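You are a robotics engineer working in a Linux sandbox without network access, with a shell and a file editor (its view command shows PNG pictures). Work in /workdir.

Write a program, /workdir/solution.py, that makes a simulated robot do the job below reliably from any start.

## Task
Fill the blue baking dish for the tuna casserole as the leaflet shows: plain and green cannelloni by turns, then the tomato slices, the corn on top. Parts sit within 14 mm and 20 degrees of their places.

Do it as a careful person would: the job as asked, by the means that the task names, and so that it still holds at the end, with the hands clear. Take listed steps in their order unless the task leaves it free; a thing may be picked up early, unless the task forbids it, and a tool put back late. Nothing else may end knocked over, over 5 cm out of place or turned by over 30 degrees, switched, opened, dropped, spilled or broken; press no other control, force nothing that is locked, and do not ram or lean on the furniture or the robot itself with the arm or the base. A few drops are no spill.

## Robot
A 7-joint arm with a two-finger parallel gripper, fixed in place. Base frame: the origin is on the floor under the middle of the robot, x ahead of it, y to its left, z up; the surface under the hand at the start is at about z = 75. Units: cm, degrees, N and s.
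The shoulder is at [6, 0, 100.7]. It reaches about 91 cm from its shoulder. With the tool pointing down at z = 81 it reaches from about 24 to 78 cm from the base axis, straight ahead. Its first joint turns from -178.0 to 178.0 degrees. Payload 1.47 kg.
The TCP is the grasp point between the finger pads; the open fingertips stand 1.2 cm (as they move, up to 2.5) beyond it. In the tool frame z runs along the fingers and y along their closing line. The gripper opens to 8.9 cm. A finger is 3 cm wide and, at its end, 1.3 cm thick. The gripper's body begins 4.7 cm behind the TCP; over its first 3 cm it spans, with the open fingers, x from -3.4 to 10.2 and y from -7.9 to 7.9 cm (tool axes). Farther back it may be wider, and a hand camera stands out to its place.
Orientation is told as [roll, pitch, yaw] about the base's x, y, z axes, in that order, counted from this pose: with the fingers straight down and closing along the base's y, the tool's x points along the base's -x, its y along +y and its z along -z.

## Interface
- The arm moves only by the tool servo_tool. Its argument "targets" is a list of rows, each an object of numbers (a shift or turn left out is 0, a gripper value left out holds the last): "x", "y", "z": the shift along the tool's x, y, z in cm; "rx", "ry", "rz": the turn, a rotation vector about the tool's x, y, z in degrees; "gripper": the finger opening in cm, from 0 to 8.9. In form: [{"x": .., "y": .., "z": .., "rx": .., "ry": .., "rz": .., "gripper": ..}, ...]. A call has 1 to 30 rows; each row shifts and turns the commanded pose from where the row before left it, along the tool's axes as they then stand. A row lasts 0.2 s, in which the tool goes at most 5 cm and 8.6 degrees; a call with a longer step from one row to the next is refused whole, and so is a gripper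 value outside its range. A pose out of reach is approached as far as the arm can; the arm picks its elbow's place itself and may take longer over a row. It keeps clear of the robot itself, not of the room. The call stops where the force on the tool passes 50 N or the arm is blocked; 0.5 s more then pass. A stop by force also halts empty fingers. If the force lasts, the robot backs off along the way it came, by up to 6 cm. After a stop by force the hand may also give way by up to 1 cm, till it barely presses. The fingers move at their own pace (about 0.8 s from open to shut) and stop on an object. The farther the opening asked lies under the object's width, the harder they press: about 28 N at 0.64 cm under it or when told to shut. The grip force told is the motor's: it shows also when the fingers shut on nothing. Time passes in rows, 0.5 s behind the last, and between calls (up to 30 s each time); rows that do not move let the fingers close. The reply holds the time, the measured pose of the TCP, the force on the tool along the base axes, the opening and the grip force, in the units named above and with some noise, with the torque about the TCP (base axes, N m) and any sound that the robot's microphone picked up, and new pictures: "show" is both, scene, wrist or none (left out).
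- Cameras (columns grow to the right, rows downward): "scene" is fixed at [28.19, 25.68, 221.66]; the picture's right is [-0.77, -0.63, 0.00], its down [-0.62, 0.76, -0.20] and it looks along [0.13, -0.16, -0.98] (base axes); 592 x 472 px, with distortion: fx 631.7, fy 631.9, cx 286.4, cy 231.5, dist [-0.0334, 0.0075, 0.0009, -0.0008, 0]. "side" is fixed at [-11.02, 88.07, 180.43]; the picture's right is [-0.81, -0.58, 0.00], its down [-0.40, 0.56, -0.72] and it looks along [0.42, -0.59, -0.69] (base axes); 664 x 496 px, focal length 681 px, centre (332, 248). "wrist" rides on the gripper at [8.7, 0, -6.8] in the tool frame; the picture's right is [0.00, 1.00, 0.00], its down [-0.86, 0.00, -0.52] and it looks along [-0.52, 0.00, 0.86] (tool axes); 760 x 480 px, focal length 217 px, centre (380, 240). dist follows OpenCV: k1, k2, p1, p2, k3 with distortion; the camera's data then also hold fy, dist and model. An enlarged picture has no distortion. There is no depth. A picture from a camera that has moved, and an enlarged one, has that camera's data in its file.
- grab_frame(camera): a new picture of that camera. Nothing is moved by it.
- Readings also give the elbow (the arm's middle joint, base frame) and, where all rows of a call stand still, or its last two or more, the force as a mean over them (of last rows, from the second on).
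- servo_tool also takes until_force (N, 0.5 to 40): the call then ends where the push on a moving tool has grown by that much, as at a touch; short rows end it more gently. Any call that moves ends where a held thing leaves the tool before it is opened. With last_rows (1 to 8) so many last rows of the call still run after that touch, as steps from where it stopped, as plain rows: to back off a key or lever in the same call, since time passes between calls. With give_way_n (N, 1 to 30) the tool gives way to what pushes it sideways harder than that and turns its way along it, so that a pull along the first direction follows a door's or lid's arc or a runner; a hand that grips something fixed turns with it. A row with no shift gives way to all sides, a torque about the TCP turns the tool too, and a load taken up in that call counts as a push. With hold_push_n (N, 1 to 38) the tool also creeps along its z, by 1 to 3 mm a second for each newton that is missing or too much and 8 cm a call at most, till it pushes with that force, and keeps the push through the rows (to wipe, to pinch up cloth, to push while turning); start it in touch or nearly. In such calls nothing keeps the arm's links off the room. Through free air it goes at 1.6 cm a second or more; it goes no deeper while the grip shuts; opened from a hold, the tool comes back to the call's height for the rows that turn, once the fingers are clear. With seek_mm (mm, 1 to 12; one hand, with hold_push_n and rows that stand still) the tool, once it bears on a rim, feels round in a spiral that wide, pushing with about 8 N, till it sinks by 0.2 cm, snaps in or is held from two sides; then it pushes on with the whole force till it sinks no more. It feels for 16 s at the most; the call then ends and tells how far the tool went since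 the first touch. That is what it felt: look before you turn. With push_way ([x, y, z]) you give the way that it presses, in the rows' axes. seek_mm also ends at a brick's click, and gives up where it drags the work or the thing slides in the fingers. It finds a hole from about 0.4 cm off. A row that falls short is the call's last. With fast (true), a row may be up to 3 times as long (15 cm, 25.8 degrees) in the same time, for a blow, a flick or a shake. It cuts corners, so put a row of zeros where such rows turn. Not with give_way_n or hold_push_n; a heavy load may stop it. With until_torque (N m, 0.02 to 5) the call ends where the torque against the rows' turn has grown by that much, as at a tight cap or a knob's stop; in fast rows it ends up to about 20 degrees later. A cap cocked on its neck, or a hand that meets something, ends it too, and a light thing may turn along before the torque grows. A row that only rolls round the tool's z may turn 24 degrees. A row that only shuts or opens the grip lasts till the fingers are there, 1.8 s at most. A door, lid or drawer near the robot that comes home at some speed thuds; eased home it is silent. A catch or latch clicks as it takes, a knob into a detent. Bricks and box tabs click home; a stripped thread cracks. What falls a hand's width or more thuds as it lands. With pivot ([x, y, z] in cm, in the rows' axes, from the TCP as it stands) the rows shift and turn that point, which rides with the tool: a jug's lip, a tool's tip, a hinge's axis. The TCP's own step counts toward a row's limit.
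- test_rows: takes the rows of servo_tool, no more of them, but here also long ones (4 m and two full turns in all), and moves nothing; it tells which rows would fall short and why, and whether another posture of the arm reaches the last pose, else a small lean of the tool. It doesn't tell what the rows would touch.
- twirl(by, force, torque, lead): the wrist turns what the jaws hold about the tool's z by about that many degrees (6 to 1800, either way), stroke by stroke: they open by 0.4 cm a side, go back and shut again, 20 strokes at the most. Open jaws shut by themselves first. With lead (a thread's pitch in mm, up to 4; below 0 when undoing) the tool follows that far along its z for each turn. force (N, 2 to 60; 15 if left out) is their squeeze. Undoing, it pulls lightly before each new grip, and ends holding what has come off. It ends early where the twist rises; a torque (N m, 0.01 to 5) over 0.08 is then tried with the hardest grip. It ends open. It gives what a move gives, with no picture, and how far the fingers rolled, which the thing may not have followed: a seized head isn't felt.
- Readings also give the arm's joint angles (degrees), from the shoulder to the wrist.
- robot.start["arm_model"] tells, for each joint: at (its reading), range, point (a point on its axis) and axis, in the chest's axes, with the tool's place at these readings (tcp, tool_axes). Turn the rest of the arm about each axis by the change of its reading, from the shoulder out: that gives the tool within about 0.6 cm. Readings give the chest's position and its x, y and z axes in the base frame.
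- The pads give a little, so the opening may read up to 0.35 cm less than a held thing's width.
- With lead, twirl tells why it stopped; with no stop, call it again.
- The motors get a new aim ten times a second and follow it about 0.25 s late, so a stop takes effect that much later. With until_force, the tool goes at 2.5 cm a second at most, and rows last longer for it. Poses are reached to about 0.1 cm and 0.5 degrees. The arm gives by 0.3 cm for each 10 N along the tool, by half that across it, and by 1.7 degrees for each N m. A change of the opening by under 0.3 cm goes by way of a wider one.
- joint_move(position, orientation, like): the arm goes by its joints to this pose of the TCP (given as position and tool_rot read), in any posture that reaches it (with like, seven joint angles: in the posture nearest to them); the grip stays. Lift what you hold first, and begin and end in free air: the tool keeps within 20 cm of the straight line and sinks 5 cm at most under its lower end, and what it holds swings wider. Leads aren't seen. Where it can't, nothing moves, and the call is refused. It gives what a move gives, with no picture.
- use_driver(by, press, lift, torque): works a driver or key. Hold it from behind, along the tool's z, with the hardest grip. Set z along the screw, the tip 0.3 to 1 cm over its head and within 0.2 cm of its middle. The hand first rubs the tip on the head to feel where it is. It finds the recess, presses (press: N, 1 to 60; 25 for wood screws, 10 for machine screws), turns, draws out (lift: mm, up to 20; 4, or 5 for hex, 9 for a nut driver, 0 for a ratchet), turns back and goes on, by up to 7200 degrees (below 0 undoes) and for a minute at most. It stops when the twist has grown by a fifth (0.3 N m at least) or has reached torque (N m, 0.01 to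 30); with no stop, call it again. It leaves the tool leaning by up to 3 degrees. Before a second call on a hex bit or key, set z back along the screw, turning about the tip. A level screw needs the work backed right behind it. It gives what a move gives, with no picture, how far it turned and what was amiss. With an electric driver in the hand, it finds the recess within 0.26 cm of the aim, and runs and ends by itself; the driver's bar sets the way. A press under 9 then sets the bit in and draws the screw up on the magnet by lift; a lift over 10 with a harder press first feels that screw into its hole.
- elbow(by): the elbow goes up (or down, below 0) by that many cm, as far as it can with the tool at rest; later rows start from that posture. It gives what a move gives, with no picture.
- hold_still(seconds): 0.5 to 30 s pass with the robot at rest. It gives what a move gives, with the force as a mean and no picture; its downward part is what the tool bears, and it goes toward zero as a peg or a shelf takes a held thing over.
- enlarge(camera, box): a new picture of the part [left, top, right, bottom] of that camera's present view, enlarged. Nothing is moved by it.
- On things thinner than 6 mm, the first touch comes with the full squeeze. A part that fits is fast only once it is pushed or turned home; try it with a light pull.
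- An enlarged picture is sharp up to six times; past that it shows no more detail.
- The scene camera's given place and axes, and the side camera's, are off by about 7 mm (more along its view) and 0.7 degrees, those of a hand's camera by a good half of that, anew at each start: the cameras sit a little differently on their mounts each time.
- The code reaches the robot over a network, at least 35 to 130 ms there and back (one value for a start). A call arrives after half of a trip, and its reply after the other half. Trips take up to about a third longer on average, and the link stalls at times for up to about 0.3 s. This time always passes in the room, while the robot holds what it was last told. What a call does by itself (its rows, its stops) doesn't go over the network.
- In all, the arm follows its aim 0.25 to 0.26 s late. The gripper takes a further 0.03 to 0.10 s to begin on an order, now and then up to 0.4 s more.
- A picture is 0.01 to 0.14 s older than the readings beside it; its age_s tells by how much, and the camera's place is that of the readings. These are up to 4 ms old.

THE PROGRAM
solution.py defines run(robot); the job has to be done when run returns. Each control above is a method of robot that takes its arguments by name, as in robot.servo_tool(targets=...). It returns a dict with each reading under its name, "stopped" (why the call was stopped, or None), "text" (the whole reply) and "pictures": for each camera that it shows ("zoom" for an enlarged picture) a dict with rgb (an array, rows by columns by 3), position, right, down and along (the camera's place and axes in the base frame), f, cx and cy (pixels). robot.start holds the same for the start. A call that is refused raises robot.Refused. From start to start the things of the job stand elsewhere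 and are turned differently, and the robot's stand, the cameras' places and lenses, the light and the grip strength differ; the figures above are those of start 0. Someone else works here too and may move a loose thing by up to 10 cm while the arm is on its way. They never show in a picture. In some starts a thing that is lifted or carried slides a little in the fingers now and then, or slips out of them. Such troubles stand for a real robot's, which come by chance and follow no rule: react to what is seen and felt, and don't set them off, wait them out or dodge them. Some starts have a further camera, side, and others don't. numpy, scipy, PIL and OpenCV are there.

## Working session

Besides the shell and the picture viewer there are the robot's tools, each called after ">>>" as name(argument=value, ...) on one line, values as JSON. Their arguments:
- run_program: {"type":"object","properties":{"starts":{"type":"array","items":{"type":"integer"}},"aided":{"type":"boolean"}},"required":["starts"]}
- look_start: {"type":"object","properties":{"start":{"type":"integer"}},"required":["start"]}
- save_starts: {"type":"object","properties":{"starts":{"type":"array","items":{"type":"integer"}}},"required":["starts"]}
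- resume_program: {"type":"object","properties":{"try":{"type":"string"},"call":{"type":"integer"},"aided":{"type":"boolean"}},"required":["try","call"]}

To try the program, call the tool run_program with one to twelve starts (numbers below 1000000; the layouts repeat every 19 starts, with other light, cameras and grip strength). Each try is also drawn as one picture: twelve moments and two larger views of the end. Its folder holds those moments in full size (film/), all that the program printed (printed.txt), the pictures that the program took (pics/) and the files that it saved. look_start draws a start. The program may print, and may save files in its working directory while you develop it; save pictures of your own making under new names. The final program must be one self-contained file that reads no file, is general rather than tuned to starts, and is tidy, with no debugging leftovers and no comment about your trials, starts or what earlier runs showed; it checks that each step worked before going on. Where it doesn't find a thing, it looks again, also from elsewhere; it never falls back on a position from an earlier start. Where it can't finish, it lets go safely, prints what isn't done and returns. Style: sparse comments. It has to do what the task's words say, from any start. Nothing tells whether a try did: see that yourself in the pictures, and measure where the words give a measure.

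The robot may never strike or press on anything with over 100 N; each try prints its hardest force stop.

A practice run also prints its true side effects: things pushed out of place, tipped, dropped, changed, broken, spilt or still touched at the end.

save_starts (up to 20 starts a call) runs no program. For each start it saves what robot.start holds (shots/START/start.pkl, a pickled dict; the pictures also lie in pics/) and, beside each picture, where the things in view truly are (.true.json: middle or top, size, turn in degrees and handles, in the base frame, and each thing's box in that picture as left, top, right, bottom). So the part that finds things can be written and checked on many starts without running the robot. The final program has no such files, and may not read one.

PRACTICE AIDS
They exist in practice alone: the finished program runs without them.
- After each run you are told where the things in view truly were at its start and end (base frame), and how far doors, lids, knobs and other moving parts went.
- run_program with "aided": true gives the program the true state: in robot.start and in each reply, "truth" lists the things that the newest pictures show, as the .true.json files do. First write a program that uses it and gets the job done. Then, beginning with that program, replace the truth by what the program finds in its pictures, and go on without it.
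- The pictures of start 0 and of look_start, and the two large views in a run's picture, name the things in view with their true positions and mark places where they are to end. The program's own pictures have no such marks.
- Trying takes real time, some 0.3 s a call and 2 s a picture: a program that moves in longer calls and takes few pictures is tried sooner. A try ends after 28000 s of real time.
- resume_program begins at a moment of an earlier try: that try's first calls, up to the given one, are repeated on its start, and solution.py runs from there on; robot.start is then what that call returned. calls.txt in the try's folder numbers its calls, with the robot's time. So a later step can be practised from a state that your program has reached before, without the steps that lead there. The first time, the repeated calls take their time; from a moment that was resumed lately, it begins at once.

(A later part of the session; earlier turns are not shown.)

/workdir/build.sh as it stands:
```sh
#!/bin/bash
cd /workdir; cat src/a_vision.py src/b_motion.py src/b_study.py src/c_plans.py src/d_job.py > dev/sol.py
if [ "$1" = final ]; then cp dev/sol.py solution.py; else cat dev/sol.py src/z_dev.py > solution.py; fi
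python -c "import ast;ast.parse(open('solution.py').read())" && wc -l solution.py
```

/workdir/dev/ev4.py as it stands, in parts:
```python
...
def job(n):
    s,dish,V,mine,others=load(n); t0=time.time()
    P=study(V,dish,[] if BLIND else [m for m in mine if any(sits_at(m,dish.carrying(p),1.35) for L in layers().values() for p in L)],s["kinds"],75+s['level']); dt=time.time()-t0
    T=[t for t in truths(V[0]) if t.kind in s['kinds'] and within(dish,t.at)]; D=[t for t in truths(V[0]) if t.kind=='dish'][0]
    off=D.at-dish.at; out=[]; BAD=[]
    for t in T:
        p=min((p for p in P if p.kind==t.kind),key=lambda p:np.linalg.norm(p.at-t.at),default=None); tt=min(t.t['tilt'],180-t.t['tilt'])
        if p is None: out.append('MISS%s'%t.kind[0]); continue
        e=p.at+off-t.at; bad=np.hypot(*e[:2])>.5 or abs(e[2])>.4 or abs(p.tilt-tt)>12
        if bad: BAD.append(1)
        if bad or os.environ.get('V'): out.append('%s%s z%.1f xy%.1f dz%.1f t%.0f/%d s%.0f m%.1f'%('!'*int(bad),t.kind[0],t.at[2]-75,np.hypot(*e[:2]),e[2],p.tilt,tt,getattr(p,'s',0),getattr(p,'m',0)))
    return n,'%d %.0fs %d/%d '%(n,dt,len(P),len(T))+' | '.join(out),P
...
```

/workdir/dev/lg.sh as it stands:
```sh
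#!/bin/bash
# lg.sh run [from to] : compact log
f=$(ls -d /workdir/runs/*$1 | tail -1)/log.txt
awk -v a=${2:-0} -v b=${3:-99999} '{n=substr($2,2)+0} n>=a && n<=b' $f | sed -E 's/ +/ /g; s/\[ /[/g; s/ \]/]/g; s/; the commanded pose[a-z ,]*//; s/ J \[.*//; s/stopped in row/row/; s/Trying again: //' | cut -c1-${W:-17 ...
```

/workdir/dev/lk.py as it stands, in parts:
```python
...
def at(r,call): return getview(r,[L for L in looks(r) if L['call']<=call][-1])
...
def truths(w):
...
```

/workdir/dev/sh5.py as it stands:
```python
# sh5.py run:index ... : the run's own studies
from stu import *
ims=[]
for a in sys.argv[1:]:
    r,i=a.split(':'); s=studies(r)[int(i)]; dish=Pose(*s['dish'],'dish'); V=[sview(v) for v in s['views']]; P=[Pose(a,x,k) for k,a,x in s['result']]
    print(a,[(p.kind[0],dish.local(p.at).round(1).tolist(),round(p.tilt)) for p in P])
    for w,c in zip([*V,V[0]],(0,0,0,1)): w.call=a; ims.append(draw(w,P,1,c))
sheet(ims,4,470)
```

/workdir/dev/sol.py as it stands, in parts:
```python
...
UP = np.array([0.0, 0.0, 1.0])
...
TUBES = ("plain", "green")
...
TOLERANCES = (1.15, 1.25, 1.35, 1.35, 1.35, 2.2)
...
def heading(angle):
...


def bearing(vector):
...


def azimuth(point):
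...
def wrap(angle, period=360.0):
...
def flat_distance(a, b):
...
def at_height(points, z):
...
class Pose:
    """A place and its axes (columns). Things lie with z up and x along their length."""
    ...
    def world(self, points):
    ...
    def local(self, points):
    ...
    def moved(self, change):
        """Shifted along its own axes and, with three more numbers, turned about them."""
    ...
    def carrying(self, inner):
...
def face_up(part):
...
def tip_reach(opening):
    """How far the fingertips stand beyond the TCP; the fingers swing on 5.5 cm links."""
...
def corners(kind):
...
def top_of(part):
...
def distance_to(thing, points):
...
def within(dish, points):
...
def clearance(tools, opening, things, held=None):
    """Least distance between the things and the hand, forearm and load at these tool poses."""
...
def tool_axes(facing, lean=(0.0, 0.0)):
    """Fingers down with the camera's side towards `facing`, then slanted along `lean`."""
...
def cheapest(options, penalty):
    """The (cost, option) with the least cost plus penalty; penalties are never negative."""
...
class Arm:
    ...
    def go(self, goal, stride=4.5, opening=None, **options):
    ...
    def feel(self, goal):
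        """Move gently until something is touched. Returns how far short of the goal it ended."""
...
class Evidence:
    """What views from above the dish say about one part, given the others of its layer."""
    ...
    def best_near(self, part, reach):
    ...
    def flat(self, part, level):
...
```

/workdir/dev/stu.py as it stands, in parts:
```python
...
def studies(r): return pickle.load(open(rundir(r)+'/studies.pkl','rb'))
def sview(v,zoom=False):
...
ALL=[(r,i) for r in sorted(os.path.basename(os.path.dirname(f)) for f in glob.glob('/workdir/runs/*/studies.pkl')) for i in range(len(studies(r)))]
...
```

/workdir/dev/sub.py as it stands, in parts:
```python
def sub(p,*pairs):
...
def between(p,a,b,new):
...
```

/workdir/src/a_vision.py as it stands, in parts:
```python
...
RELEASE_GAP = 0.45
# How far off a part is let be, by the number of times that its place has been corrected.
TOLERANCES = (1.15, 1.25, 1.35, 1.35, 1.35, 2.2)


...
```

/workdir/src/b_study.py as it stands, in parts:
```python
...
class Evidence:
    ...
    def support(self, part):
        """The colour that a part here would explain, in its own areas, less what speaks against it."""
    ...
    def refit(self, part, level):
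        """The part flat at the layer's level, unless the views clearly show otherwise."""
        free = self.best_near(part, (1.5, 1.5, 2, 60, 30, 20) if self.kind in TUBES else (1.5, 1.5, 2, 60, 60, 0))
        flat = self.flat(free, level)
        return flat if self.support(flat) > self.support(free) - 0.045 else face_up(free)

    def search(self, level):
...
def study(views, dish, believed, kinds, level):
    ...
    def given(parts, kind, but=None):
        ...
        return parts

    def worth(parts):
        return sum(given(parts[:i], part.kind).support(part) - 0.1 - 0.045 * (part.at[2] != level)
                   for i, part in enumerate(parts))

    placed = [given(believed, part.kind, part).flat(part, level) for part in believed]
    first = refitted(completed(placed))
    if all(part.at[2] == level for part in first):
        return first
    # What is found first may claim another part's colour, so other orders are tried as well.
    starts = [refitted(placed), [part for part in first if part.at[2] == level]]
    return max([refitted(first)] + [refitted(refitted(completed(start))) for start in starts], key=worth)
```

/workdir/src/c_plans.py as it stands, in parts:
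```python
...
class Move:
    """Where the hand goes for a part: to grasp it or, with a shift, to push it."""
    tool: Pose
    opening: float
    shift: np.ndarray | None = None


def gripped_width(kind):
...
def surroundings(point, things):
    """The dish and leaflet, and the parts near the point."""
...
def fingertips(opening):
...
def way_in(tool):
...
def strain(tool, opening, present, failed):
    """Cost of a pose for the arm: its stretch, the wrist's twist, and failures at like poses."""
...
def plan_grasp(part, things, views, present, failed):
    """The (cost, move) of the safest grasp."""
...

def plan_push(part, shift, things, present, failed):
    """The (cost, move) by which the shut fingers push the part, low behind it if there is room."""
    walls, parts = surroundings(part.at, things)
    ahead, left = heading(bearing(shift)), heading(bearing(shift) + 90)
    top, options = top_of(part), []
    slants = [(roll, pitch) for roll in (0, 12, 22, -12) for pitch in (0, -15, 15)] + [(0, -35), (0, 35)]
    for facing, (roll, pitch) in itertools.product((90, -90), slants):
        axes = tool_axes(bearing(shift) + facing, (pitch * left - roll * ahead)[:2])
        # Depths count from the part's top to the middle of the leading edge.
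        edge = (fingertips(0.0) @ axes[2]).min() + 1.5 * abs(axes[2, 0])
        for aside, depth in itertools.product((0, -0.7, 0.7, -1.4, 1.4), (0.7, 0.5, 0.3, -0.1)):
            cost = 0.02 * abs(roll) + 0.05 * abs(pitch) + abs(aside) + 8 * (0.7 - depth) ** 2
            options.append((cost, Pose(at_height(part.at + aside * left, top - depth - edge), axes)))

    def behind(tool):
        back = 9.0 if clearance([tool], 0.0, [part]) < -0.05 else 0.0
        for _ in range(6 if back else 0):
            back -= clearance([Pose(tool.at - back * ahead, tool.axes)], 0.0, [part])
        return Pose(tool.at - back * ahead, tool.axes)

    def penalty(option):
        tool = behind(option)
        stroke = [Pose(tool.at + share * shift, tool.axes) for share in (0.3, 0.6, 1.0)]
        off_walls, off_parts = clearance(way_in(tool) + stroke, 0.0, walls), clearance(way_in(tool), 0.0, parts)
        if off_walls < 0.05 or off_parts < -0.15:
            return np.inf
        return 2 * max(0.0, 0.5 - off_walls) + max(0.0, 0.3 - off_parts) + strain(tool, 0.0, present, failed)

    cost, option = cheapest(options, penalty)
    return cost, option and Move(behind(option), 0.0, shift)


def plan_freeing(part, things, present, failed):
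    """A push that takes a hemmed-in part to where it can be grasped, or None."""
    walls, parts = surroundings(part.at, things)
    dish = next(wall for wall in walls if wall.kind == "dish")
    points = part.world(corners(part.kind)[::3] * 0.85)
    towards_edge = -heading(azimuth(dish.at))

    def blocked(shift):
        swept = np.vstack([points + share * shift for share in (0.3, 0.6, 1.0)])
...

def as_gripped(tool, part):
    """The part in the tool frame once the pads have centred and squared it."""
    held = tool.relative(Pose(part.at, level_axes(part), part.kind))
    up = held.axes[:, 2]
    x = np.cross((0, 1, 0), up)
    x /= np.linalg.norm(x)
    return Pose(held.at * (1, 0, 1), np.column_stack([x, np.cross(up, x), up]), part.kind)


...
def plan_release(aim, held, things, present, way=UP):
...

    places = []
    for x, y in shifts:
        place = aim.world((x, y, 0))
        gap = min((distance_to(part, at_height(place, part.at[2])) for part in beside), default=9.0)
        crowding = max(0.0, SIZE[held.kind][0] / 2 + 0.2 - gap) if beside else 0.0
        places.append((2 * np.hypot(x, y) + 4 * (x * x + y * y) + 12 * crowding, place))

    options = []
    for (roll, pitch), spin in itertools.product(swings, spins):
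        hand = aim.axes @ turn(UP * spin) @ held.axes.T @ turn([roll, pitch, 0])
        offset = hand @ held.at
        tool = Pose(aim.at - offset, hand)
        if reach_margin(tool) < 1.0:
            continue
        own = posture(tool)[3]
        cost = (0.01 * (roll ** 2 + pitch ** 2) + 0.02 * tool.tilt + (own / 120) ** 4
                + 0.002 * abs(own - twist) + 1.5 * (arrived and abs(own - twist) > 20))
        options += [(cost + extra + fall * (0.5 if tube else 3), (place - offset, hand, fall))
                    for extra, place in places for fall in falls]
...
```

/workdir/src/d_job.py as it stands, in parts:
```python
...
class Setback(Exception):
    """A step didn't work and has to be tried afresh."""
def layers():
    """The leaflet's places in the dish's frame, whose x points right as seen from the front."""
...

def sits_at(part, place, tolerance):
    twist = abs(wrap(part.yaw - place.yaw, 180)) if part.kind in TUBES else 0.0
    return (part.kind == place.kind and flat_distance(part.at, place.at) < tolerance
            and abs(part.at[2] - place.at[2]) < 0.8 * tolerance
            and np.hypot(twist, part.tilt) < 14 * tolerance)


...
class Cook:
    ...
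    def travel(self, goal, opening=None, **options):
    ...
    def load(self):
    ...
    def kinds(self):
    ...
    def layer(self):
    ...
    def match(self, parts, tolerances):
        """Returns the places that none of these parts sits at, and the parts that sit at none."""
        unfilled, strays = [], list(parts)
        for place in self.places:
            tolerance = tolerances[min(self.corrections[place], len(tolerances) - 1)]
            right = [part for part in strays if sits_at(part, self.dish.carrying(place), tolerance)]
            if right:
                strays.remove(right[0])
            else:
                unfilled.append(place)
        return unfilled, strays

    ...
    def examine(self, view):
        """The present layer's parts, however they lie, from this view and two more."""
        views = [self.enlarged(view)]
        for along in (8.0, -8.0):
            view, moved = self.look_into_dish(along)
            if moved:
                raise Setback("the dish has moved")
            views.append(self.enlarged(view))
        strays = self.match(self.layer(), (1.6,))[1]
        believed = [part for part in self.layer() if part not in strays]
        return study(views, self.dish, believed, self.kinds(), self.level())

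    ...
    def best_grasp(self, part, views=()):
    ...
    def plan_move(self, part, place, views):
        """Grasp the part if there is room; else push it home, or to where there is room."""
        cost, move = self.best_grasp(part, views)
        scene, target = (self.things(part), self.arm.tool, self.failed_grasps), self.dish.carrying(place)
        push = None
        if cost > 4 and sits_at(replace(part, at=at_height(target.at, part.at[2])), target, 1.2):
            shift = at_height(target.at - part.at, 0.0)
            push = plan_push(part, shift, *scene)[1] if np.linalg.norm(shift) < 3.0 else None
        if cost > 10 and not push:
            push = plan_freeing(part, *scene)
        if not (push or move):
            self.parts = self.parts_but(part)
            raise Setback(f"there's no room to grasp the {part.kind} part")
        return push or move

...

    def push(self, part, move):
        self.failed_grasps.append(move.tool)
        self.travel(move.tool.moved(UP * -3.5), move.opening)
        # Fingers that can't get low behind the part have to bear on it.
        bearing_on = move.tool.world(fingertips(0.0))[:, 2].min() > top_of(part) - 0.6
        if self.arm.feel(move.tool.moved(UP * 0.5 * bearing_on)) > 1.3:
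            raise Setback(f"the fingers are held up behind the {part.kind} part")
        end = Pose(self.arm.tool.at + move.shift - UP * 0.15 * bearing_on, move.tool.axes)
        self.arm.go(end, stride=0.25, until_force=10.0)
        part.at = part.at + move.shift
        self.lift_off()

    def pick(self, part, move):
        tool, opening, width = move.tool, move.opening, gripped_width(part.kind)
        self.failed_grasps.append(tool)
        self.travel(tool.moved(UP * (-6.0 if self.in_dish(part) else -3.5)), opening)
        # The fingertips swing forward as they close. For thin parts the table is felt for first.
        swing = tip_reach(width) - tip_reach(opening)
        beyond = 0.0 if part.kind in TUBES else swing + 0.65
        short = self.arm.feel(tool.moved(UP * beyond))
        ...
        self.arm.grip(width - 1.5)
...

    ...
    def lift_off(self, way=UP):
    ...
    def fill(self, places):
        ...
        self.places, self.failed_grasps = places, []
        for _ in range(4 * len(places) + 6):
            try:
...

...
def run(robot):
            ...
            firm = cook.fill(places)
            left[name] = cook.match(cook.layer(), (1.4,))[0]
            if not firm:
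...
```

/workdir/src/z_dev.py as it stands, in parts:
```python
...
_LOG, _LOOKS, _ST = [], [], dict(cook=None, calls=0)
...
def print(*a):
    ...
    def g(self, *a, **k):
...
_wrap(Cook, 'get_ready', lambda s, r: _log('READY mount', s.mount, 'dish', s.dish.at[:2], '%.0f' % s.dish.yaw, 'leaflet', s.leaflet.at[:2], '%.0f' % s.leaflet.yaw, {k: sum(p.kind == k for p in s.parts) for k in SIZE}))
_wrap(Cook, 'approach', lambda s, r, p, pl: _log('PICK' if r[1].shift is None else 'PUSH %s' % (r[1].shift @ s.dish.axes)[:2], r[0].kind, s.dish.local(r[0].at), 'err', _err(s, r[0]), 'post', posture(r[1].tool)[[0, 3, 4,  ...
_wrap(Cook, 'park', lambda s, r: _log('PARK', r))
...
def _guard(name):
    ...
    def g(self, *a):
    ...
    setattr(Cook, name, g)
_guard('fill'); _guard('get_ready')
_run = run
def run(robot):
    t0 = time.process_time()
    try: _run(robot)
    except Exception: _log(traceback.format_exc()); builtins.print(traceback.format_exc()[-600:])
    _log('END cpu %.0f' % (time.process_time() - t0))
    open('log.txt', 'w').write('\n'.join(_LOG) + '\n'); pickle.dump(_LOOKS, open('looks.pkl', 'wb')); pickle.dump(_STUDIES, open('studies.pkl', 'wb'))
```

```bash
cd /workdir/dev; cat > e.py <<'EOF'
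from sub import *
sub('b_study.py',
("""        return flat if self.support(flat) > self.support(free) - 0.045 else face_up(free)
""","""        # A shaded flank looks much like a tilt, so a tilt alone needs more proof than a wrong height.
        proof = 0.045 if abs(free.at[2] - level) > 0.45 else 0.085
        return flat if self.support(flat) > self.support(free) - proof else face_up(free)
"""))
sub('c_plans.py',
("""    \"\"\"Where the hand goes for a part: to grasp it or, with a shift, to push it.\"\"\"""","""    \"\"\"Where the hand goes for a part: to grasp it or, with a shift, to push or drag it.\"\"\""""),
("""    shift: np.ndarray | None = None
""","""    shift: np.ndarray | None = None
    from_above: bool = False
"""))
between('c_plans.py','def plan_push(','def as_gripped(','''def plan_push(part, shift, things, present, failed):
    """The (cost, move) by which the shut fingers push the part from behind, or drag it from above."""
    walls, parts = surroundings(part.at, things)
    ahead, left = heading(bearing(shift)), heading(bearing(shift) + 90)
    top, options = top_of(part), []
    slants = [(roll, pitch) for roll in (0, 12, 22, -12) for pitch in (0, -15, 15)] + [(0, -35), (0, 35)]
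    for facing, (roll, pitch) in itertools.product((90, -90), slants):
        axes = tool_axes(bearing(shift) + facing, (pitch * left - roll * ahead)[:2])
        tip, cost = tip_reach(0.0) * axes[:, 2], 0.02 * abs(roll) + 0.05 * abs(pitch)
        # Depths count from the part's top to the middle of the leading edge.
        edge = (fingertips(0.0) @ axes[2]).min() + 1.5 * abs(axes[2, 0])
        for aside, depth in itertools.product((0, -0.7, 0.7, -1.4, 1.4), (0.7, 0.5, 0.3)):
            options.append((cost + abs(aside) + 8 * (0.7 - depth) ** 2,
                            (Pose(at_height(part.at + aside * left, top - depth - edge), axes), -ahead)))
        options.append((cost + 5, (Pose(part.at - tip, axes), UP)))

    def touching(tool, back):
        distance = 9.0
        for _ in range(6):
            distance -= clearance([Pose(tool.at + distance * back, tool.axes)], 0.0, [part])
        return Pose(tool.at + distance * back, tool.axes)

    def penalty(option):
        if clearance(option[:1], 0.0, [part]) > -0.05:
            return np.inf
        tool = touching(*option)
        stroke = [Pose(tool.at + share * shift, tool.axes) for share in (0.3, 0.6, 1.0)]
        off_walls, off_parts = clearance(way_in(tool) + stroke, 0.0, walls), clearance(way_in(tool), 0.0, parts)
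        if off_walls < 0.05 or off_parts < -0.15:
            return np.inf
        return 2 * max(0.0, 0.5 - off_walls) + max(0.0, 0.3 - off_parts) + strain(tool, 0.0, present, failed)

    cost, option = cheapest(options, penalty)
    return cost, option and Move(touching(*option), 0.0, shift, option[1] is UP)


def plan_freeing(part, things, present, failed):
    """A push that takes a hemmed-in part to where it can be grasped, or None."""
    walls, parts = surroundings(part.at, things)
    dish = next(wall for wall in walls if wall.kind == "dish")
    points = part.world(corners(part.kind)[::3] * 0.85)
    beside = [other for other in parts if other.at[2] > points[:, 2].min() - 0.3]
    towards_edge = -heading(azimuth(dish.at))

    def rams(shift, other):
        swept = np.vstack([points + share * shift for share in (0.3, 0.6, 1.0)])
        return distance_to(other, swept).min() < min(0.0, distance_to(other, points).min()) - 0.2

    def penalty(shift):
        cost, pushes[id(shift)] = plan_push(part, shift, things, present, failed)
        if cost < np.inf:
            cost += np.clip(plan_grasp(replace(part, at=part.at + shift), things, [], present, [])[0] - 5, 0, 12)
        return cost

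    shifts = [length * heading(part.yaw + angle) for length in (2.0, 4.5, 8.0) for angle in range(0, 360, 45)]
    options, pushes = [], {}
    for shift in shifts:
        if within(dish, part.at + shift) == within(dish, part.at) and not any(rams(shift, wall) for wall in walls):
            options.append((0.3 * np.linalg.norm(shift) + 0.5 * max(0.0, shift @ towards_edge)
                            + 4 * sum(rams(shift, other) for other in beside), shift))
    return pushes.get(id(cheapest(options, penalty)[1]))


''')
between('d_job.py','    def push(','    def pick(','''    def push(self, part, move):
        self.failed_grasps.append(move.tool)
        self.travel(move.tool.moved(UP * -5.0), move.opening)
        reach = 1.0 if move.from_above else 0.0
        if self.arm.feel(move.tool.moved(UP * reach)) > reach + 1.3:
            raise Setback(f"the fingers are held up at the {part.kind} part")
        force = {"hold_push_n": 3.0} if move.from_above else {"until_force": 10.0}
        self.arm.go(Pose(self.arm.tool.at + move.shift, move.tool.axes), stride=0.25, **force)
        part.at = part.at + move.shift
        self.lift_off()

''')
sub('z_dev.py',
("""_guard('fill'); _guard('get_ready')
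""","""_guard('fill'); _guard('get_ready')
FIRST_LAYER, ONLY_STRAYS = 0, False
_fill, _improve = Cook.fill, Cook.improve
def fill(self, places):
    _ST['layer'] = _ST.get('layer', -1) + 1
    if _ST['layer'] >= FIRST_LAYER:
        self.unsure = self.unsure or ONLY_STRAYS
        return _fill(self, places)
    self.places = places; self.parts += [self.dish.carrying(p) for p in places]
    self.wanted = [kind for kind in self.wanted if kind not in self.kinds()]; return True
def improve(self, unfilled, strays):
    if ONLY_STRAYS and not strays: raise KeyError('no strays left')
    return _improve(self, unfilled, strays)
Cook.fill, Cook.improve = fill, improve
"""),
("""'PUSH %s' % (r[1].shift @ s.dish.axes)[:2]""","""('DRAG %s' if r[1].from_above else 'PUSH %s') % (r[1].shift @ s.dish.axes)[:2]"""))
EOF
python e.py; ../build.sh; cat > pl.py <<'EOF'
# plans for the strays of recorded studies (results from ev4.pkl)
from stu import *
import time,types
from multiprocessing import Pool
R=pickle.load(open('ev4.pkl','rb'))
def job(n):
    r,i=OLD[n]; s=studies(r)[i]; c=Cook.__new__(Cook); c.dish=Pose(*s['dish'],'dish'); c.leaflet=[Pose(a,x,k) for k,a,x in s['things'] if k=='leaflet'][0]
    Ls=list(layers().values()); j=[k for k,L in enumerate(Ls) if L[0].kind in s['kinds']][0]; c.places=Ls[j]; c.corrections=Counter(); c.failed_grasps=[]
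    c.parts=R[n]+[c.dish.carrying(p) for L in Ls[:j] for p in L]; v=s['views'][0]; c.arm=types.SimpleNamespace(tool=Pose(v['p'],v['R']))
    un,st=c.match(c.layer(),TOLERANCES); out=[]
    for p in sorted(st,key=lambda p:-p.at[2])[:1]:
        place=min((q for q in un if q.kind==p.kind),key=lambda q:flat_distance(c.dish.world(q.at),p.at)); t0=time.time()
        try: m=c.plan_move(p,place,[]); d='grasp %.1f'%c.best_grasp(p)[0] if m.shift is None else '%s %s'%('drag' if m.from_above else 'push',(m.shift@c.dish.axes)[:2])
        except Setback as e: d=str(e)
        out.append('%s %s t%.0f y%.0f: %s (%.0fs)'%(p.kind,c.dish.local(p.at),p.tilt,wrap(p.yaw-c.dish.yaw,180),d,time.time()-t0))
    return '%d %s #%d '%(n,r[9:],s['call'])+' | '.join(out)
OLD=[a for a in ALL if a[0].startswith('014')]
with Pool(2) as Q: print(*Q.map(job,[int(a) for a in sys.argv[1:]] or sorted(R),1),sep='\n')
EOF
OMP_NUM_THREADS=1 python pl.py
```

```text
1766 solution.py
0 96 #66 green [-5.03 -2.19  3.39] t19 y-1: grasp 1.0 (1s)
1 96 #183 plain [-0.42 -1.3   3.96] t8 y-90: grasp 0.4 (0s)
3 96 #299 tomato [-6.3   4.    4.52] t4 y44: grasp 1.2 (2s)
6 96 #403 tomato [6.76 3.11 1.49] t12 y4: there's no room to grasp the tomato part (42s)
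7 96 #434 tomato [ 4.44 -0.13  3.5 ] t0 y-41: grasp 0.5 (1s)
10 96 #523 tomato [ 4.48 -0.14  3.5 ] t0 y-31: grasp 0.5 (1s)
12 96 #636 corn [ 5.76 -4.74  2.55] t9 y75: push [1.74 0.99] (44s)
15 96 #724 corn [ 2.97 -1.59  4.9 ] t0 y-62: grasp 0.8 (3s)
18 96 #843 
19 96 #878 corn [ 4.89 -0.1   4.04] t20 y29: push [-0.96  1.76] (11s)
23 97 #47 plain [-7.45  0.2   1.8 ] t0 y-60: grasp 1.1 (1s)
24 97 #96 green [-1.51  2.29  1.8 ] t0 y-31: grasp 1.2 (1s)
25 97 #145 green [-3.34 -0.48  1.8 ] t0 y65: grasp 3.6 (6s)
26 97 #213 plain [-7.56  0.7   4.21] t2 y-78: grasp 1.7 (6s)
28 97 #297 plain [2.82 2.03 5.75] t19 y78: grasp 0.1 (0s)
29 97 #367 
30 97 #418 tomato [-9.1  -1.04  4.12] t32 y52: push [1.98 0.24] (12s)
33 97 #504 tomato [-7.26  4.03  4.54] t2 y-50: grasp 5.0 (3s)
40 97 #806 corn [-6.08  2.91  5.91] t1 y-81: grasp 0.2 (1s)
41 97 #887 corn [-7.46  3.06  5.94] t1 y64: grasp 2.2 (6s)
46 98 #66 tomato [ 1.96 -0.1   1.25] t2 y-64: there's no room to grasp the tomato part (67s)
47 98 #115 tomato [ 2.2  -1.63  2.32] t5 y-27: push [1.9  0.62] (69s)
49 98 #206 tomato [ 0.47 -2.08  2.23] t6 y-51: push [-1.99  0.2 ] (55s)
52 98 #290 tomato [ 0.34 -2.43  2.42] t7 y27: grasp 6.4 (2s)
56 98 #451 corn [5.68 3.36 3.42] t2 y-17: grasp 9.4 (3s)
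57 98 #500 corn [7.44 3.03 3.46] t2 y5: grasp 4.5 (7s)
58 98 #569 corn [7.43 3.14 3.56] t2 y2: grasp 5.6 (5s)
```

```bash
cd /workdir/dev; cat > e.py <<'EOF'
from sub import *
sub('c_plans.py',
("""    def penalty(shift):
        cost, pushes[id(shift)] = plan_push(part, shift, things, present, failed)
        if cost < np.inf:
            cost += np.clip(plan_grasp(replace(part, at=part.at + shift), things, [], present, [])[0] - 5, 0, 12)
        return cost
""","""    def penalty(shift):
        cost = plan_push(part, shift, things, present, failed)[0]
        if cost < np.inf:
            cost += np.clip(plan_grasp(replace(part, at=part.at + shift), things, [], present, [])[0] - 5, 0, 12)
        return cost
"""),
("""    shifts = [length * heading(part.yaw + angle) for length in (2.0, 4.5, 8.0) for angle in range(0, 360, 45)]
    options, pushes = [], {}
    for shift in shifts:
""","""    options = []
    for length, angle in itertools.product((2.0, 4.5, 8.0), range(0, 360, 45)):
        shift = length * heading(angle + (part.yaw if part.kind in TUBES else dish.yaw))
"""),
("""    return pushes.get(id(cheapest(options, penalty)[1]))
""","""    shift = cheapest(options, penalty)[1]
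    return None if shift is None else plan_push(part, shift, things, present, failed)[1]
"""))
EOF
python e.py; sed -i 's/^FIRST_LAYER, ONLY_STRAYS = .*/FIRST_LAYER, ONLY_STRAYS = 1, True/' ../src/z_dev.py; ../build.sh; sed -n 415,421p ../runs/014_start97/calls.txt | cut -c1-100
```

```text
1767 solution.py
415 795.4 s servo_tool
416 801.4 s servo_tool
417 802.2 s servo_tool
418 805.6 s servo_tool
419 806.4 s servo_tool
420 811.0 s servo_tool
421 811.9 s servo_tool
```

>>> resume_program(try="runs/014_start97", call=416, aided=true)

```text
start 97: the program ran to its end; ended at 927 s after 50 calls; force stops 0; side effects: none; picture: runs/021_start97/film.png
truly, at the start (base frame, cm): blue baking dish middle [48.5, -14.8, 78.1], turned -89.0 degrees; plain cannelloni middle [34.0, 21.5, 77.2], turned 4.0 degrees; spinach cannelloni middle [53.8, 22.4, 77.1], turned -142.0 degrees; plain cannelloni middle [35.4, 12.5, 77.2], turned -90.0 degrees; spinach cannelloni middle [49.2, 12.2, 77.2], turned -89.0 degrees; plain cannelloni middle [32.5, -2.4, 76.2], turned 98.0 degrees; spinach cannelloni middle [49.0, 6.0, 77.2], turned -91.0 degrees; tomato slice middle [28.0, -34.3, 76.0], turned -22.0 degrees; corn wheel middle [34.7, -13.3, 75.9], turned -149.0 degrees; tomato slice middle [40.7, -36.6, 76.3], turned 124.0 degrees; corn wheel middle [72.7, -53.5, 75.9], turned -123.0 degrees; tomato slice middle [33.4, -44.4, 76.3], turned 144.0 degrees; corn wheel middle [67.2, -33.8, 75.9], turned 9.0 degrees; tomato slice middle [42.1, -45.2, 76.3], turned -120.0 degrees; corn wheel middle [74.5, -38.7, 75.9], turned -169.0 degrees; tomato slice middle [27.9, -53.9, 76.0], turned -4.0 degrees
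truly, at the end (base frame, cm): blue baking dish middle [48.5, -14.8, 78.1], turned -89.0 degrees; plain cannelloni middle [32.1, -2.1, 76.2], turned -84.0 degrees; spinach cannelloni middle [48.8, -22.9, 76.8], turned -88.0 degrees; plain cannelloni middle [48.3, -13.0, 76.8], turned -89.0 degrees; spinach cannelloni middle [48.8, -9.7, 76.8], turned -88.0 degrees; plain cannelloni middle [47.8, -6.0, 76.8], turned 90.0 degrees; spinach cannelloni middle [47.0, -16.0, 77.1], turned 91.0 degrees; tomato slice middle [45.7, -8.0, 78.5], turned -89.0 degrees; corn wheel middle [31.4, -19.7, 75.9], turned -149.0 degrees; tomato slice middle [51.4, -7.9, 78.5], turned -176.0 degrees; corn wheel middle [72.7, -53.5, 75.9], turned -123.0 degrees; tomato slice middle [33.4, -44.4, 76.3], turned 144.0 degrees; corn wheel middle [67.2, -33.8, 75.9], turned 9.0 degrees; tomato slice middle [42.1, -45.2, 76.3], turned -120.0 degrees; corn wheel middle [74.5, -38.7, 75.9], turned -169.0 degrees; tomato slice middle [27.9, -53.9, 76.0], turned -4.0 degrees
Traceback (most recent call last):
  File "solution.py", line 1743, in g
    try: return f(self, *a)
                ~^^^^^^^^^^
  File "solution.py", line 1611, in fill
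    self.improve(unfilled, strays)
    ~~~~~~~~~~~~^^^^^^^^^^^^^^^^^^
  File "solution.py", line 1758, in improve
    if ONLY_STRAYS and not strays: raise KeyError('no strays left')
                                   ^^^^^^^^^^^^^^^^^^^^^^^^^^^^^^^^
KeyError: 'no strays left'

Giving up: KeyError('no strays left').
Not done: tomato slices (6 places), corn (6 places).
```

```bash
cd /workdir/dev; ./lg.sh 021_start97; python sh5.py 021_start97:0 021_start97:1
```

```text
 828 #17 READY mount [0.08 -0.04 0.31 -1.38 -0.1 -0.07] dish [48.66 -14.65] -89 leaflet [62.16 -5.65] -99 {'plain': 0, 'green': 0, 'tomato': 4, 'corn': 5}
 848 #26 STUDY 0 0->2 unsure 72s
 848 #26 SEE t-2.0,1.9,0.6/22(2.7) t0.1,0.2,0.0/0(0.2)
 848 #26 PICK tomato [-9. -0.89 4.11] err [0.36 -0.11 -0.01] yaw 0 tilt 22/25 post [42. 96. 9. 28.] 7.0
 888 #29 feel short 0.56 off [-0.04 0.06] F [0.2, -1.0, -0.1] touch
 891 #31 grip 3.67 -> 5.08 28.5 F [0.4, -0.6, 0.2]
 893 #33 PARK False
 901 #35 held change [-0.13 -0.07 0.15] 0 share 0.85
 901 #35 over: dish [0.17 -0.09 0.15] yaw -0 tilt 0/0 | held [0.24 -0.09 0.04] yaw 0 tilt 8/8
 905 #37 PUT [-7. -2.8] at [-6.83 -2.88 4.1] tilt 8 fall 0.6 held [-0.66 -0.07 2.59] post [39. 12. 41. 0.]
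 909 #38 feel short 0.10 off [0.22 -0.08] F [0.3, 0.1, 0.0] 
 910 #39 grip 5.53 -> 5.56 0.1 F [-0.6, -0.5, -1.4]
 920 #49 STUDY 1 2->2 unsure 5s
 920 #49 SEE t0.1,0.1,0.0/0(0.2) t0.2,0.2,0.0/0(0.3)
 920 #49 Traceback (most recent call last):
 File "solution.py", line 1743, in g
 try: return f(self, *a)
 ~^^^^^^^^^^
 File "solution.py", line 1611, in fill
 self.improve(unfilled, strays)
 ~~~~~~~~~~~~^^^^^^^^^^^^^^^^^^
 File "solution.py", line 1758, in improve
 if ONLY_STRAYS and not strays: raise KeyError('no strays left')
 ^^^^^^^^^^^^^^^^^^^^^^^^^^^^^^^^
KeyError: 'no strays left'

 920 #49 >> Giving up: KeyError('no strays left').
 927 #51 >> Not done: tomato slices (6 places), corn (6 places).
 927 #51 END cpu 101
021_start97:0 [('t', [-9.0, -0.9, 4.1], 22), ('t', [-6.9, 3.0, 3.5], 0)]
021_start97:1 [('t', [-6.8, 3.0, 3.5], 0), ('t', [-6.9, -2.7, 3.5], 0)]
```

View /workdir/view/a.png

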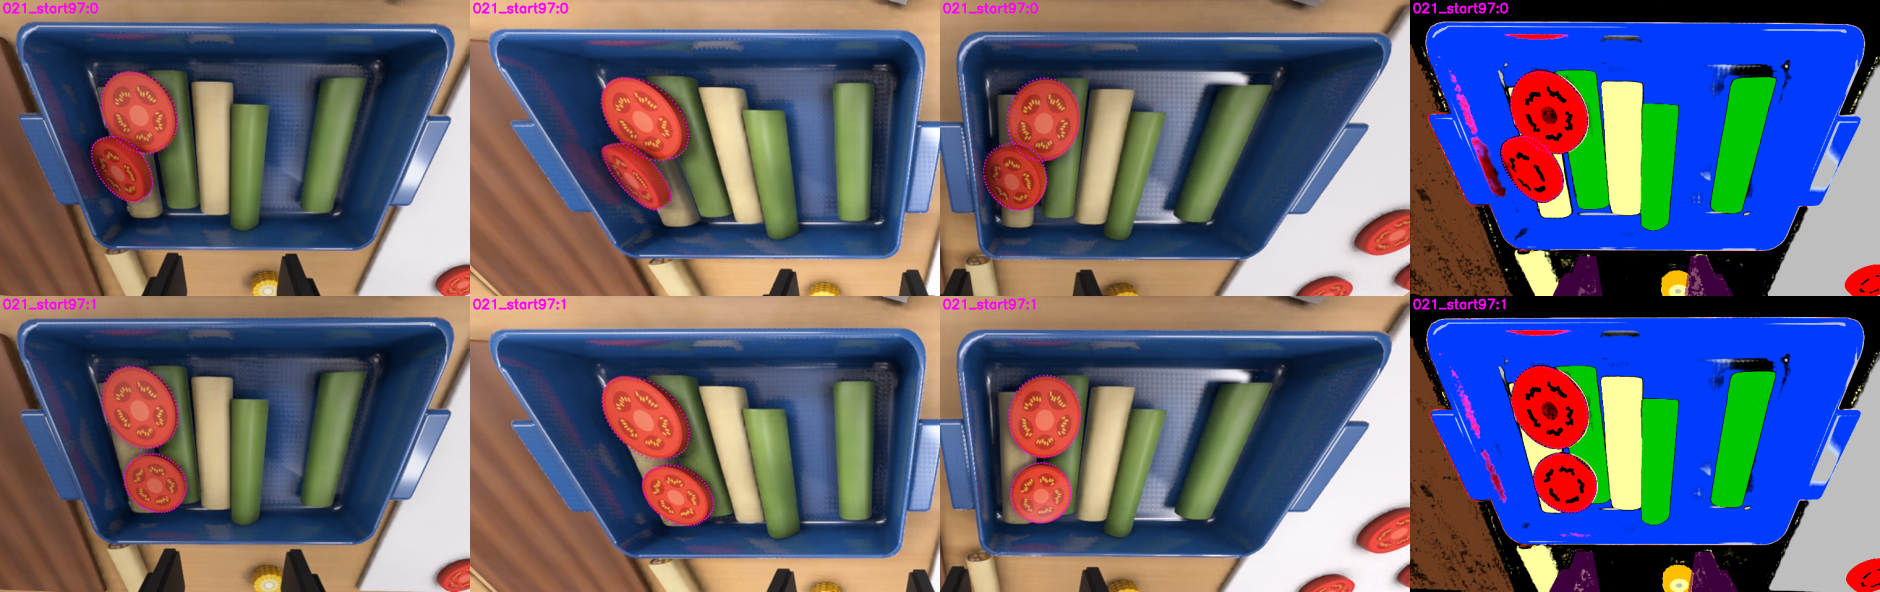

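```bash
cd /workdir/dev; cat > v.py <<'EOF'
from stu import *
for i in (0,1):
    s=studies('021_start97')[i]; V=[sview(v) for v in s['views']]; dish=Pose(*s['dish'],'dish'); T=[t for t in truths(V[0]) if t.kind in TUBES and within(dish,t.at)]
    for t in T:
        if dish.local(t.at)[0]<-3: continue
        e=Evidence(V,t.kind,dish,[q for q in T if q is not t]); f=e.flat(t,76.8); g=e.best_near(f,(1.5,1.5,2,60,30,20))
        print(t.kind,dish.local(t.at),t.t['tilt'],'s%.0f m%.1f z%.2f t%.0f'%(100*e.support(f),100*(e.support(g)-e.support(f)),g.at[2]-76.8,g.tilt), 'flat at',dish.local(f.at))
EOF
OMP_NUM_THREADS=1 python v.py
```

```text
green [ 8.24 -0.08  1.8 ] 0 s107 m0.3 z-0.00 t1 flat at [8.14 0.08 1.8 ]
plain [-1.66 -0.39  1.8 ] 0 s96 m1.8 z0.23 t1 flat at [-1.71 -0.14  1.8 ]
green [ 1.31 -1.75  2.1 ] 129 s76 m8.5 z0.36 t45 flat at [ 1.16 -1.59  1.8 ]
green [ 8.22 -0.11  1.8 ] 0 s107 m0.6 z-0.01 t3 flat at [8.13 0.04 1.8 ]
plain [-1.69 -0.42  1.8 ] 0 s96 m1.7 z0.22 t2 flat at [-1.75 -0.17  1.8 ]
green [ 1.28 -1.78  2.1 ] 129 s76 m7.5 z0.36 t44 flat at [ 1.18 -1.54  1.8 ]
```

```bash
cd /workdir/dev; cat > e.py <<'EOF'
from sub import *
sub('b_study.py',("else 0.085","else 0.065"),
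("""    if all(part.at[2] == level for part in first):
""","""    if all(given(first, part.kind, part).support(part) > 0.58 for part in first):
"""))
sub('a_vision.py',("""# How far off a part is let be, by the number of times that its place has been corrected.
TOLERANCES = (1.15, 1.25, 1.35, 1.35, 1.35, 2.2)
""","""# How far off (cm, degrees) a part is let be, by how often its place has been corrected.
ALLOWED = (1.4, 20.0)
TOLERANCES = [(1.15, 16.0), (1.25, 18.0)] + [(1.35, 19.0)] * 4 + [(2.2, 60.0)]
"""))
sub('d_job.py',
("""def sits_at(part, place, tolerance):""","""def sits_at(part, place, distance, angle):"""),
("""flat_distance(part.at, place.at) < tolerance
            and abs(part.at[2] - place.at[2]) < 0.8 * tolerance
            and np.hypot(twist, part.tilt) < 14 * tolerance)""","""np.linalg.norm(part.at - place.at) < distance
            and abs(part.at[2] - place.at[2]) < 0.92 and np.hypot(twist, part.tilt) < angle)"""),
("self.dish.carrying(place), tolerance)]","self.dish.carrying(place), *tolerance)]"),
("self.match(self.layer(), (1.6,))","self.match(self.layer(), [ALLOWED])"),
("cook.match(cook.layer(), (1.4,))","cook.match(cook.layer(), [ALLOWED])"),
("""        if cost > 4 and sits_at(replace(part, at=at_height(target.at, part.at[2])), target, 1.2):
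            shift = at_height(target.at - part.at, 0.0)
            push = plan_push(part, shift, *scene)[1] if np.linalg.norm(shift) < 3.0 else None
""","""        if cost > 4 and sits_at(part, target, 3.0, 16.0):
            push = plan_push(part, at_height(target.at - part.at, 0.0), *scene)[1]
"""))
EOF
python e.py; sed -i 's/sits_at(m,dish.carrying(p),1.35)/sits_at(m,dish.carrying(p),1.4,20)/' ev4.py; sed -i 's/^FIRST_LAYER, ONLY_STRAYS = .*/FIRST_LAYER, ONLY_STRAYS = 0, False/; s/^PROVOKE = .*/PROVOKE = 0.3/' ../src/z_dev.py; sed -i 's/for _ in range(4 \* len(places) + 6)/for _ in range(6 * len(places))/' ../src/d_job.py; ../build.sh
```

```text
1766 solution.py
```

>>> run_program(starts=[1086,1030,1047,1097], aided=true)

```text
start 1086: the program ran to its end; ended at 2913 s after 981 calls; force stops 0; side effects: none; picture: runs/022_start1086/film.png
truly, at the start (base frame, cm): blue baking dish middle [46.0, -0.4, 78.1], turned -9.0 degrees; plain cannelloni middle [42.4, 36.1, 77.2], turned -130.0 degrees; spinach cannelloni middle [57.0, 35.0, 76.9], turned -106.0 degrees; plain cannelloni middle [34.0, 27.5, 77.2], turned -88.0 degrees; spinach cannelloni middle [47.8, 27.7, 77.2], turned -87.0 degrees; plain cannelloni middle [35.8, 21.0, 77.2], turned -108.0 degrees; spinach cannelloni middle [44.7, 12.6, 76.2], turned 88.0 degrees; tomato slice middle [29.9, -20.5, 76.3], turned -43.0 degrees; corn wheel middle [48.4, -21.6, 76.7], turned 106.0 degrees; tomato slice middle [40.7, -21.6, 76.3], turned 124.0 degrees; corn wheel middle [55.7, -21.6, 76.7], turned 103.0 degrees; tomato slice middle [33.4, -29.4, 76.3], turned 144.0 degrees; corn wheel middle [52.9, -29.2, 76.7], turned 74.0 degrees; tomato slice middle [40.7, -29.4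, 76.3], turned 137.0 degrees; corn wheel middle [49.5, -37.4, 76.7], turned 96.0 degrees; tomato slice middle [30.9, -38.1, 76.3], turned -88.0 degrees
truly, at the end (base frame, cm): blue baking dish middle [46.0, -0.4, 78.1], turned -9.0 degrees; plain cannelloni middle [46.9, -0.4, 76.8], turned 172.0 degrees; spinach cannelloni middle [37.7, 1.1, 76.8], turned -8.0 degrees; plain cannelloni middle [53.1, -0.8, 76.8], turned -8.0 degrees; spinach cannelloni middle [49.9, -0.9, 76.8], turned -8.0 degrees; plain cannelloni middle [40.7, 0.3, 76.8], turned -8.0 degrees; spinach cannelloni middle [43.8, -0.2, 76.8], turned 172.0 degrees; tomato slice middle [38.7, -1.9, 78.5], turned 24.0 degrees; corn wheel middle [48.2, -21.6, 76.7], turned 82.0 degrees; tomato slice middle [50.4, -4.2, 78.5], turned 176.0 degrees; corn wheel middle [48.9, -10.7, 75.9], turned 101.0 degrees; tomato slice middle [45.1, -2.8, 78.5], turned -164.0 degrees; corn wheel middle [38.6, -2.1, 79.9], turned 108.0 degrees; tomato slice middle [50.7, 3.0, 78.5], turned -125.0 degrees; corn wheel middle [44.8, -3.0, 79.9], turned 133.0 degrees; tomato slice middle [45.5, 2.7, 78.5], turned -34.0 degrees
Trying again: the plain part isn't where it was.
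Trying again: the plain part slipped out.
Trying again: the plain part isn't where it was.
Trying again: the plain part isn't where it was.
Not done: corn (4 places).

start 1030: the program ran to its end; ended at 2258 s after 767 calls; force stops 0; side effects: none; picture: runs/022_start1030/film.png
truly, at the start (base frame, cm): blue baking dish middle [44.7, 30.0, 78.1], turned -45.0 degrees; plain cannelloni middle [6.8, 46.4, 76.8], turned 106.0 degrees; spinach cannelloni middle [15.1, 56.7, 76.2], turned -46.0 degrees; plain cannelloni middle [19.0, 40.7, 77.2], turned -48.0 degrees; spinach cannelloni middle [24.8, 53.7, 77.2], turned 108.0 degrees; plain cannelloni middle [23.7, 30.6, 76.2], turned 124.0 degrees; spinach cannelloni middle [32.1, 45.7, 77.2], turned 97.0 degrees; tomato slice middle [46.0, 4.1, 76.3], turned 156.0 degrees; corn wheel middle [75.6, 9.5, 76.7], turned 164.0 degrees; tomato slice middle [54.7, 10.0, 76.3], turned 169.0 degrees; corn wheel middle [63.9, 23.4, 76.7], turned -110.0 degrees; tomato slice middle [55.0, -0.7, 76.3], turned -171.0 degrees; corn wheel middle [65.6, 9.9, 76.7], turned 136.0 degrees; tomato slice middle [60.2, 4.5, 76.3], turned -178.0 degrees; corn wheel middle [60.2, 16.2, 76.7], turned 86.0 degrees; tomato slice middle [60.5, -6.2, 76.3], turned 164.0 degrees
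truly, at the end (base frame, cm): blue baking dish middle [44.7, 30.0, 78.1], turned -45.0 degrees; plain cannelloni middle [47.3, 28.6, 76.8], turned 131.0 degrees; spinach cannelloni middle [49.8, 26.6, 76.8], turned -49.0 degrees; plain cannelloni middle [42.6, 32.7, 76.8], turned -49.0 degrees; spinach cannelloni middle [45.1, 30.8, 76.8], turned 131.0 degrees; plain cannelloni middle [38.1, 37.4, 76.8], turned -46.0 degrees; spinach cannelloni middle [40.3, 34.8, 76.8], turned 131.0 degrees; tomato slice middle [41.4, 37.6, 78.5], turned 159.0 degrees; corn wheel middle [75.6, 9.5, 76.7], turned 164.0 degrees; tomato slice middle [53.1, 25.8, 77.4], turned 162.0 degrees; corn wheel middle [63.9, 23.4, 76.7], turned -110.0 degrees; tomato slice middle [49.4, 21.7, 77.2], turned -127.0 degrees; corn wheel middle [65.6, 9.9, 76.7], turned 136.0 degrees; tomato slice middle [46.6, 32.5, 78.5], turned -135.0 degrees; corn wheel middle [60.2, 16.2, 76.7], turned 86.0 degrees; tomato slice middle [60.5, -6.2, 76.3], turned 164.0 degrees
Trying again: the plain part slipped out.
Trying again: the plain part slipped out.
Trying again: the plain part isn't where it was.
Trying again: the tomato part slipped out.
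Not done: tomato slices (3 places), corn (6 places).

start 1047: the program ran to its end; ended at 1851 s after 720 calls; force stops 0; side effects: none; picture: runs/022_start1047/film.png
truly, at the start (base frame, cm): blue baking dish middle [48.5, -14.8, 78.1], turned -89.0 degrees; plain cannelloni middle [34.0, 21.5, 77.2], turned 4.0 degrees; spinach cannelloni middle [53.8, 22.4, 77.1], turned -142.0 degrees; plain cannelloni middle [35.4, 12.5, 77.2], turned -90.0 degrees; spinach cannelloni middle [49.2, 12.2, 77.2], turned -89.0 degrees; plain cannelloni middle [32.5, -2.4, 76.2], turned 98.0 degrees; spinach cannelloni middle [49.0, 6.0, 77.2], turned -91.0 degrees; tomato slice middle [28.0, -34.3, 76.0], turned -22.0 degrees; corn wheel middle [34.7, -13.3, 75.9], turned -149.0 degrees; tomato slice middle [40.7, -36.6, 76.3], turned 124.0 degrees; corn wheel middle [72.7, -53.5, 75.9], turned -123.0 degrees; tomato slice middle [33.4, -44.4, 76.3], turned 144.0 degrees; corn wheel middle [67.2, -33.8, 75.9], turned 9.0 degrees; tomato slice middle [42.1, -45.2, 76.3], turned -120.0 degrees; corn wheel middle [74.5, -38.7, 75.9], turned -169.0 degrees; tomato slice middle [27.9, -53.9, 76.0], turned -4.0 degrees
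truly, at the end (base frame, cm): blue baking dish middle [48.5, -14.8, 78.1], turned -89.0 degrees; plain cannelloni middle [48.4, -13.0, 76.8], turned -88.0 degrees; spinach cannelloni middle [48.8, -23.2, 76.8], turned -88.0 degrees; plain cannelloni middle [48.6, -19.9, 76.8], turned -88.0 degrees; spinach cannelloni middle [48.6, -16.3, 76.8], turned -88.0 degrees; plain cannelloni middle [48.4, -6.4, 76.8], turned 92.0 degrees; spinach cannelloni middle [48.4, -9.8, 76.8], turned -88.0 degrees; tomato slice middle [51.7, -21.4, 78.5], turned 23.0 degrees; corn wheel middle [51.1, -7.7, 79.9], turned -147.0 degrees; tomato slice middle [51.3, -7.8, 78.5], turned 125.0 degrees; corn wheel middle [45.8, -14.9, 79.9], turned -101.0 degrees; tomato slice middle [45.5, -8.0, 78.5], turned 172.0 degrees; corn wheel middle [46.0, -21.9, 79.9], turned 47.0 degrees; tomato slice middle [51.2, -14.8, 78.5], turned -119.0 degrees; corn wheel middle [45.4, -7.8, 79.9], turned -169.0 degrees; tomato slice middle [45.7, -15.0, 78.5], turned 11.0 degrees
Trying again: the plain part slipped out.
Trying again: the corn part slipped out.
Trying again: the corn part slipped out.
Trying again: a finger is held up beside the corn part.
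The dish is filled.

start 1097: the program ran to its end; ended at 2516 s after 918 calls; force stops 0; side effects: none; picture: runs/022_start1097/film.png
truly, at the start (base frame, cm): blue baking dish middle [48.3, -5.0, 78.1], turned -84.0 degrees; plain cannelloni middle [37.8, 27.2, 77.2], turned -88.0 degrees; spinach cannelloni middle [43.1, 34.5, 76.2], turned 96.0 degrees; plain cannelloni middle [37.8, 21.0, 77.2], turned -89.0 degrees; spinach cannelloni middle [51.6, 21.0, 77.2], turned -88.0 degrees; plain cannelloni middle [34.2, 11.2, 77.2], turned 166.0 degrees; spinach cannelloni middle [51.6, 14.8, 77.2], turned -90.0 degrees; tomato slice middle [31.2, -9.3, 75.5], turned -96.0 degrees; corn wheel middle [66.0, -27.2, 75.9], turned -11.0 degrees; tomato slice middle [40.7, -26.6, 76.3], turned 124.0 degrees; corn wheel middle [53.7, -25.7, 76.7], turned 39.0 degrees; tomato slice middle [33.4, -34.4, 76.3], turned 144.0 degrees; corn wheel middle [48.4, -34.4, 76.7], turned 91.0 degrees; tomato slice middle [40.7, -34.4, 76.3], turned 137.0 degrees; corn wheel middle [32.8, -27.0, 76.7], turned -79.0 degrees; tomato slice middle [29.6, -44.4, 76.3], turned 180.0 degrees
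truly, at the end (base frame, cm): blue baking dish middle [48.2, -4.4, 78.1], turned -84.0 degrees; plain cannelloni middle [48.6, -9.3, 76.8], turned -83.0 degrees; spinach cannelloni middle [48.8, -12.8, 76.8], turned 95.0 degrees; plain cannelloni middle [48.0, -2.9, 76.8], turned -85.0 degrees; spinach cannelloni middle [48.5, -6.1, 76.8], turned -84.0 degrees; plain cannelloni middle [47.3, 3.8, 76.8], turned 97.0 degrees; spinach cannelloni middle [47.7, 0.6, 76.8], turned -84.0 degrees; tomato slice middle [45.3, -4.8, 78.5], turned -73.0 degrees; corn wheel middle [50.8, -4.2, 79.9], turned 26.0 degrees; tomato slice middle [50.4, 2.9, 78.5], turned -154.0 degrees; corn wheel middle [45.0, -4.7, 79.9], turned -72.0 degrees; tomato slice middle [50.9, -4.0, 78.5], turned -177.0 degrees; corn wheel middle [52.0, -11.0, 79.9], turned 115.0 degrees; tomato slice middle [51.4, -10.7, 78.5], turned 177.0 degrees; corn wheel middle [50.2, 3.0, 79.9], turned -27.0 degrees; tomato slice middle [44.9, 1.9, 78.5], turned -61.0 degrees
Trying again: the green part slipped out.
Trying again: the plain part slipped out.
Trying again: the green part slipped out.
Trying again: the tomato part slipped out.
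The dish is filled.
```

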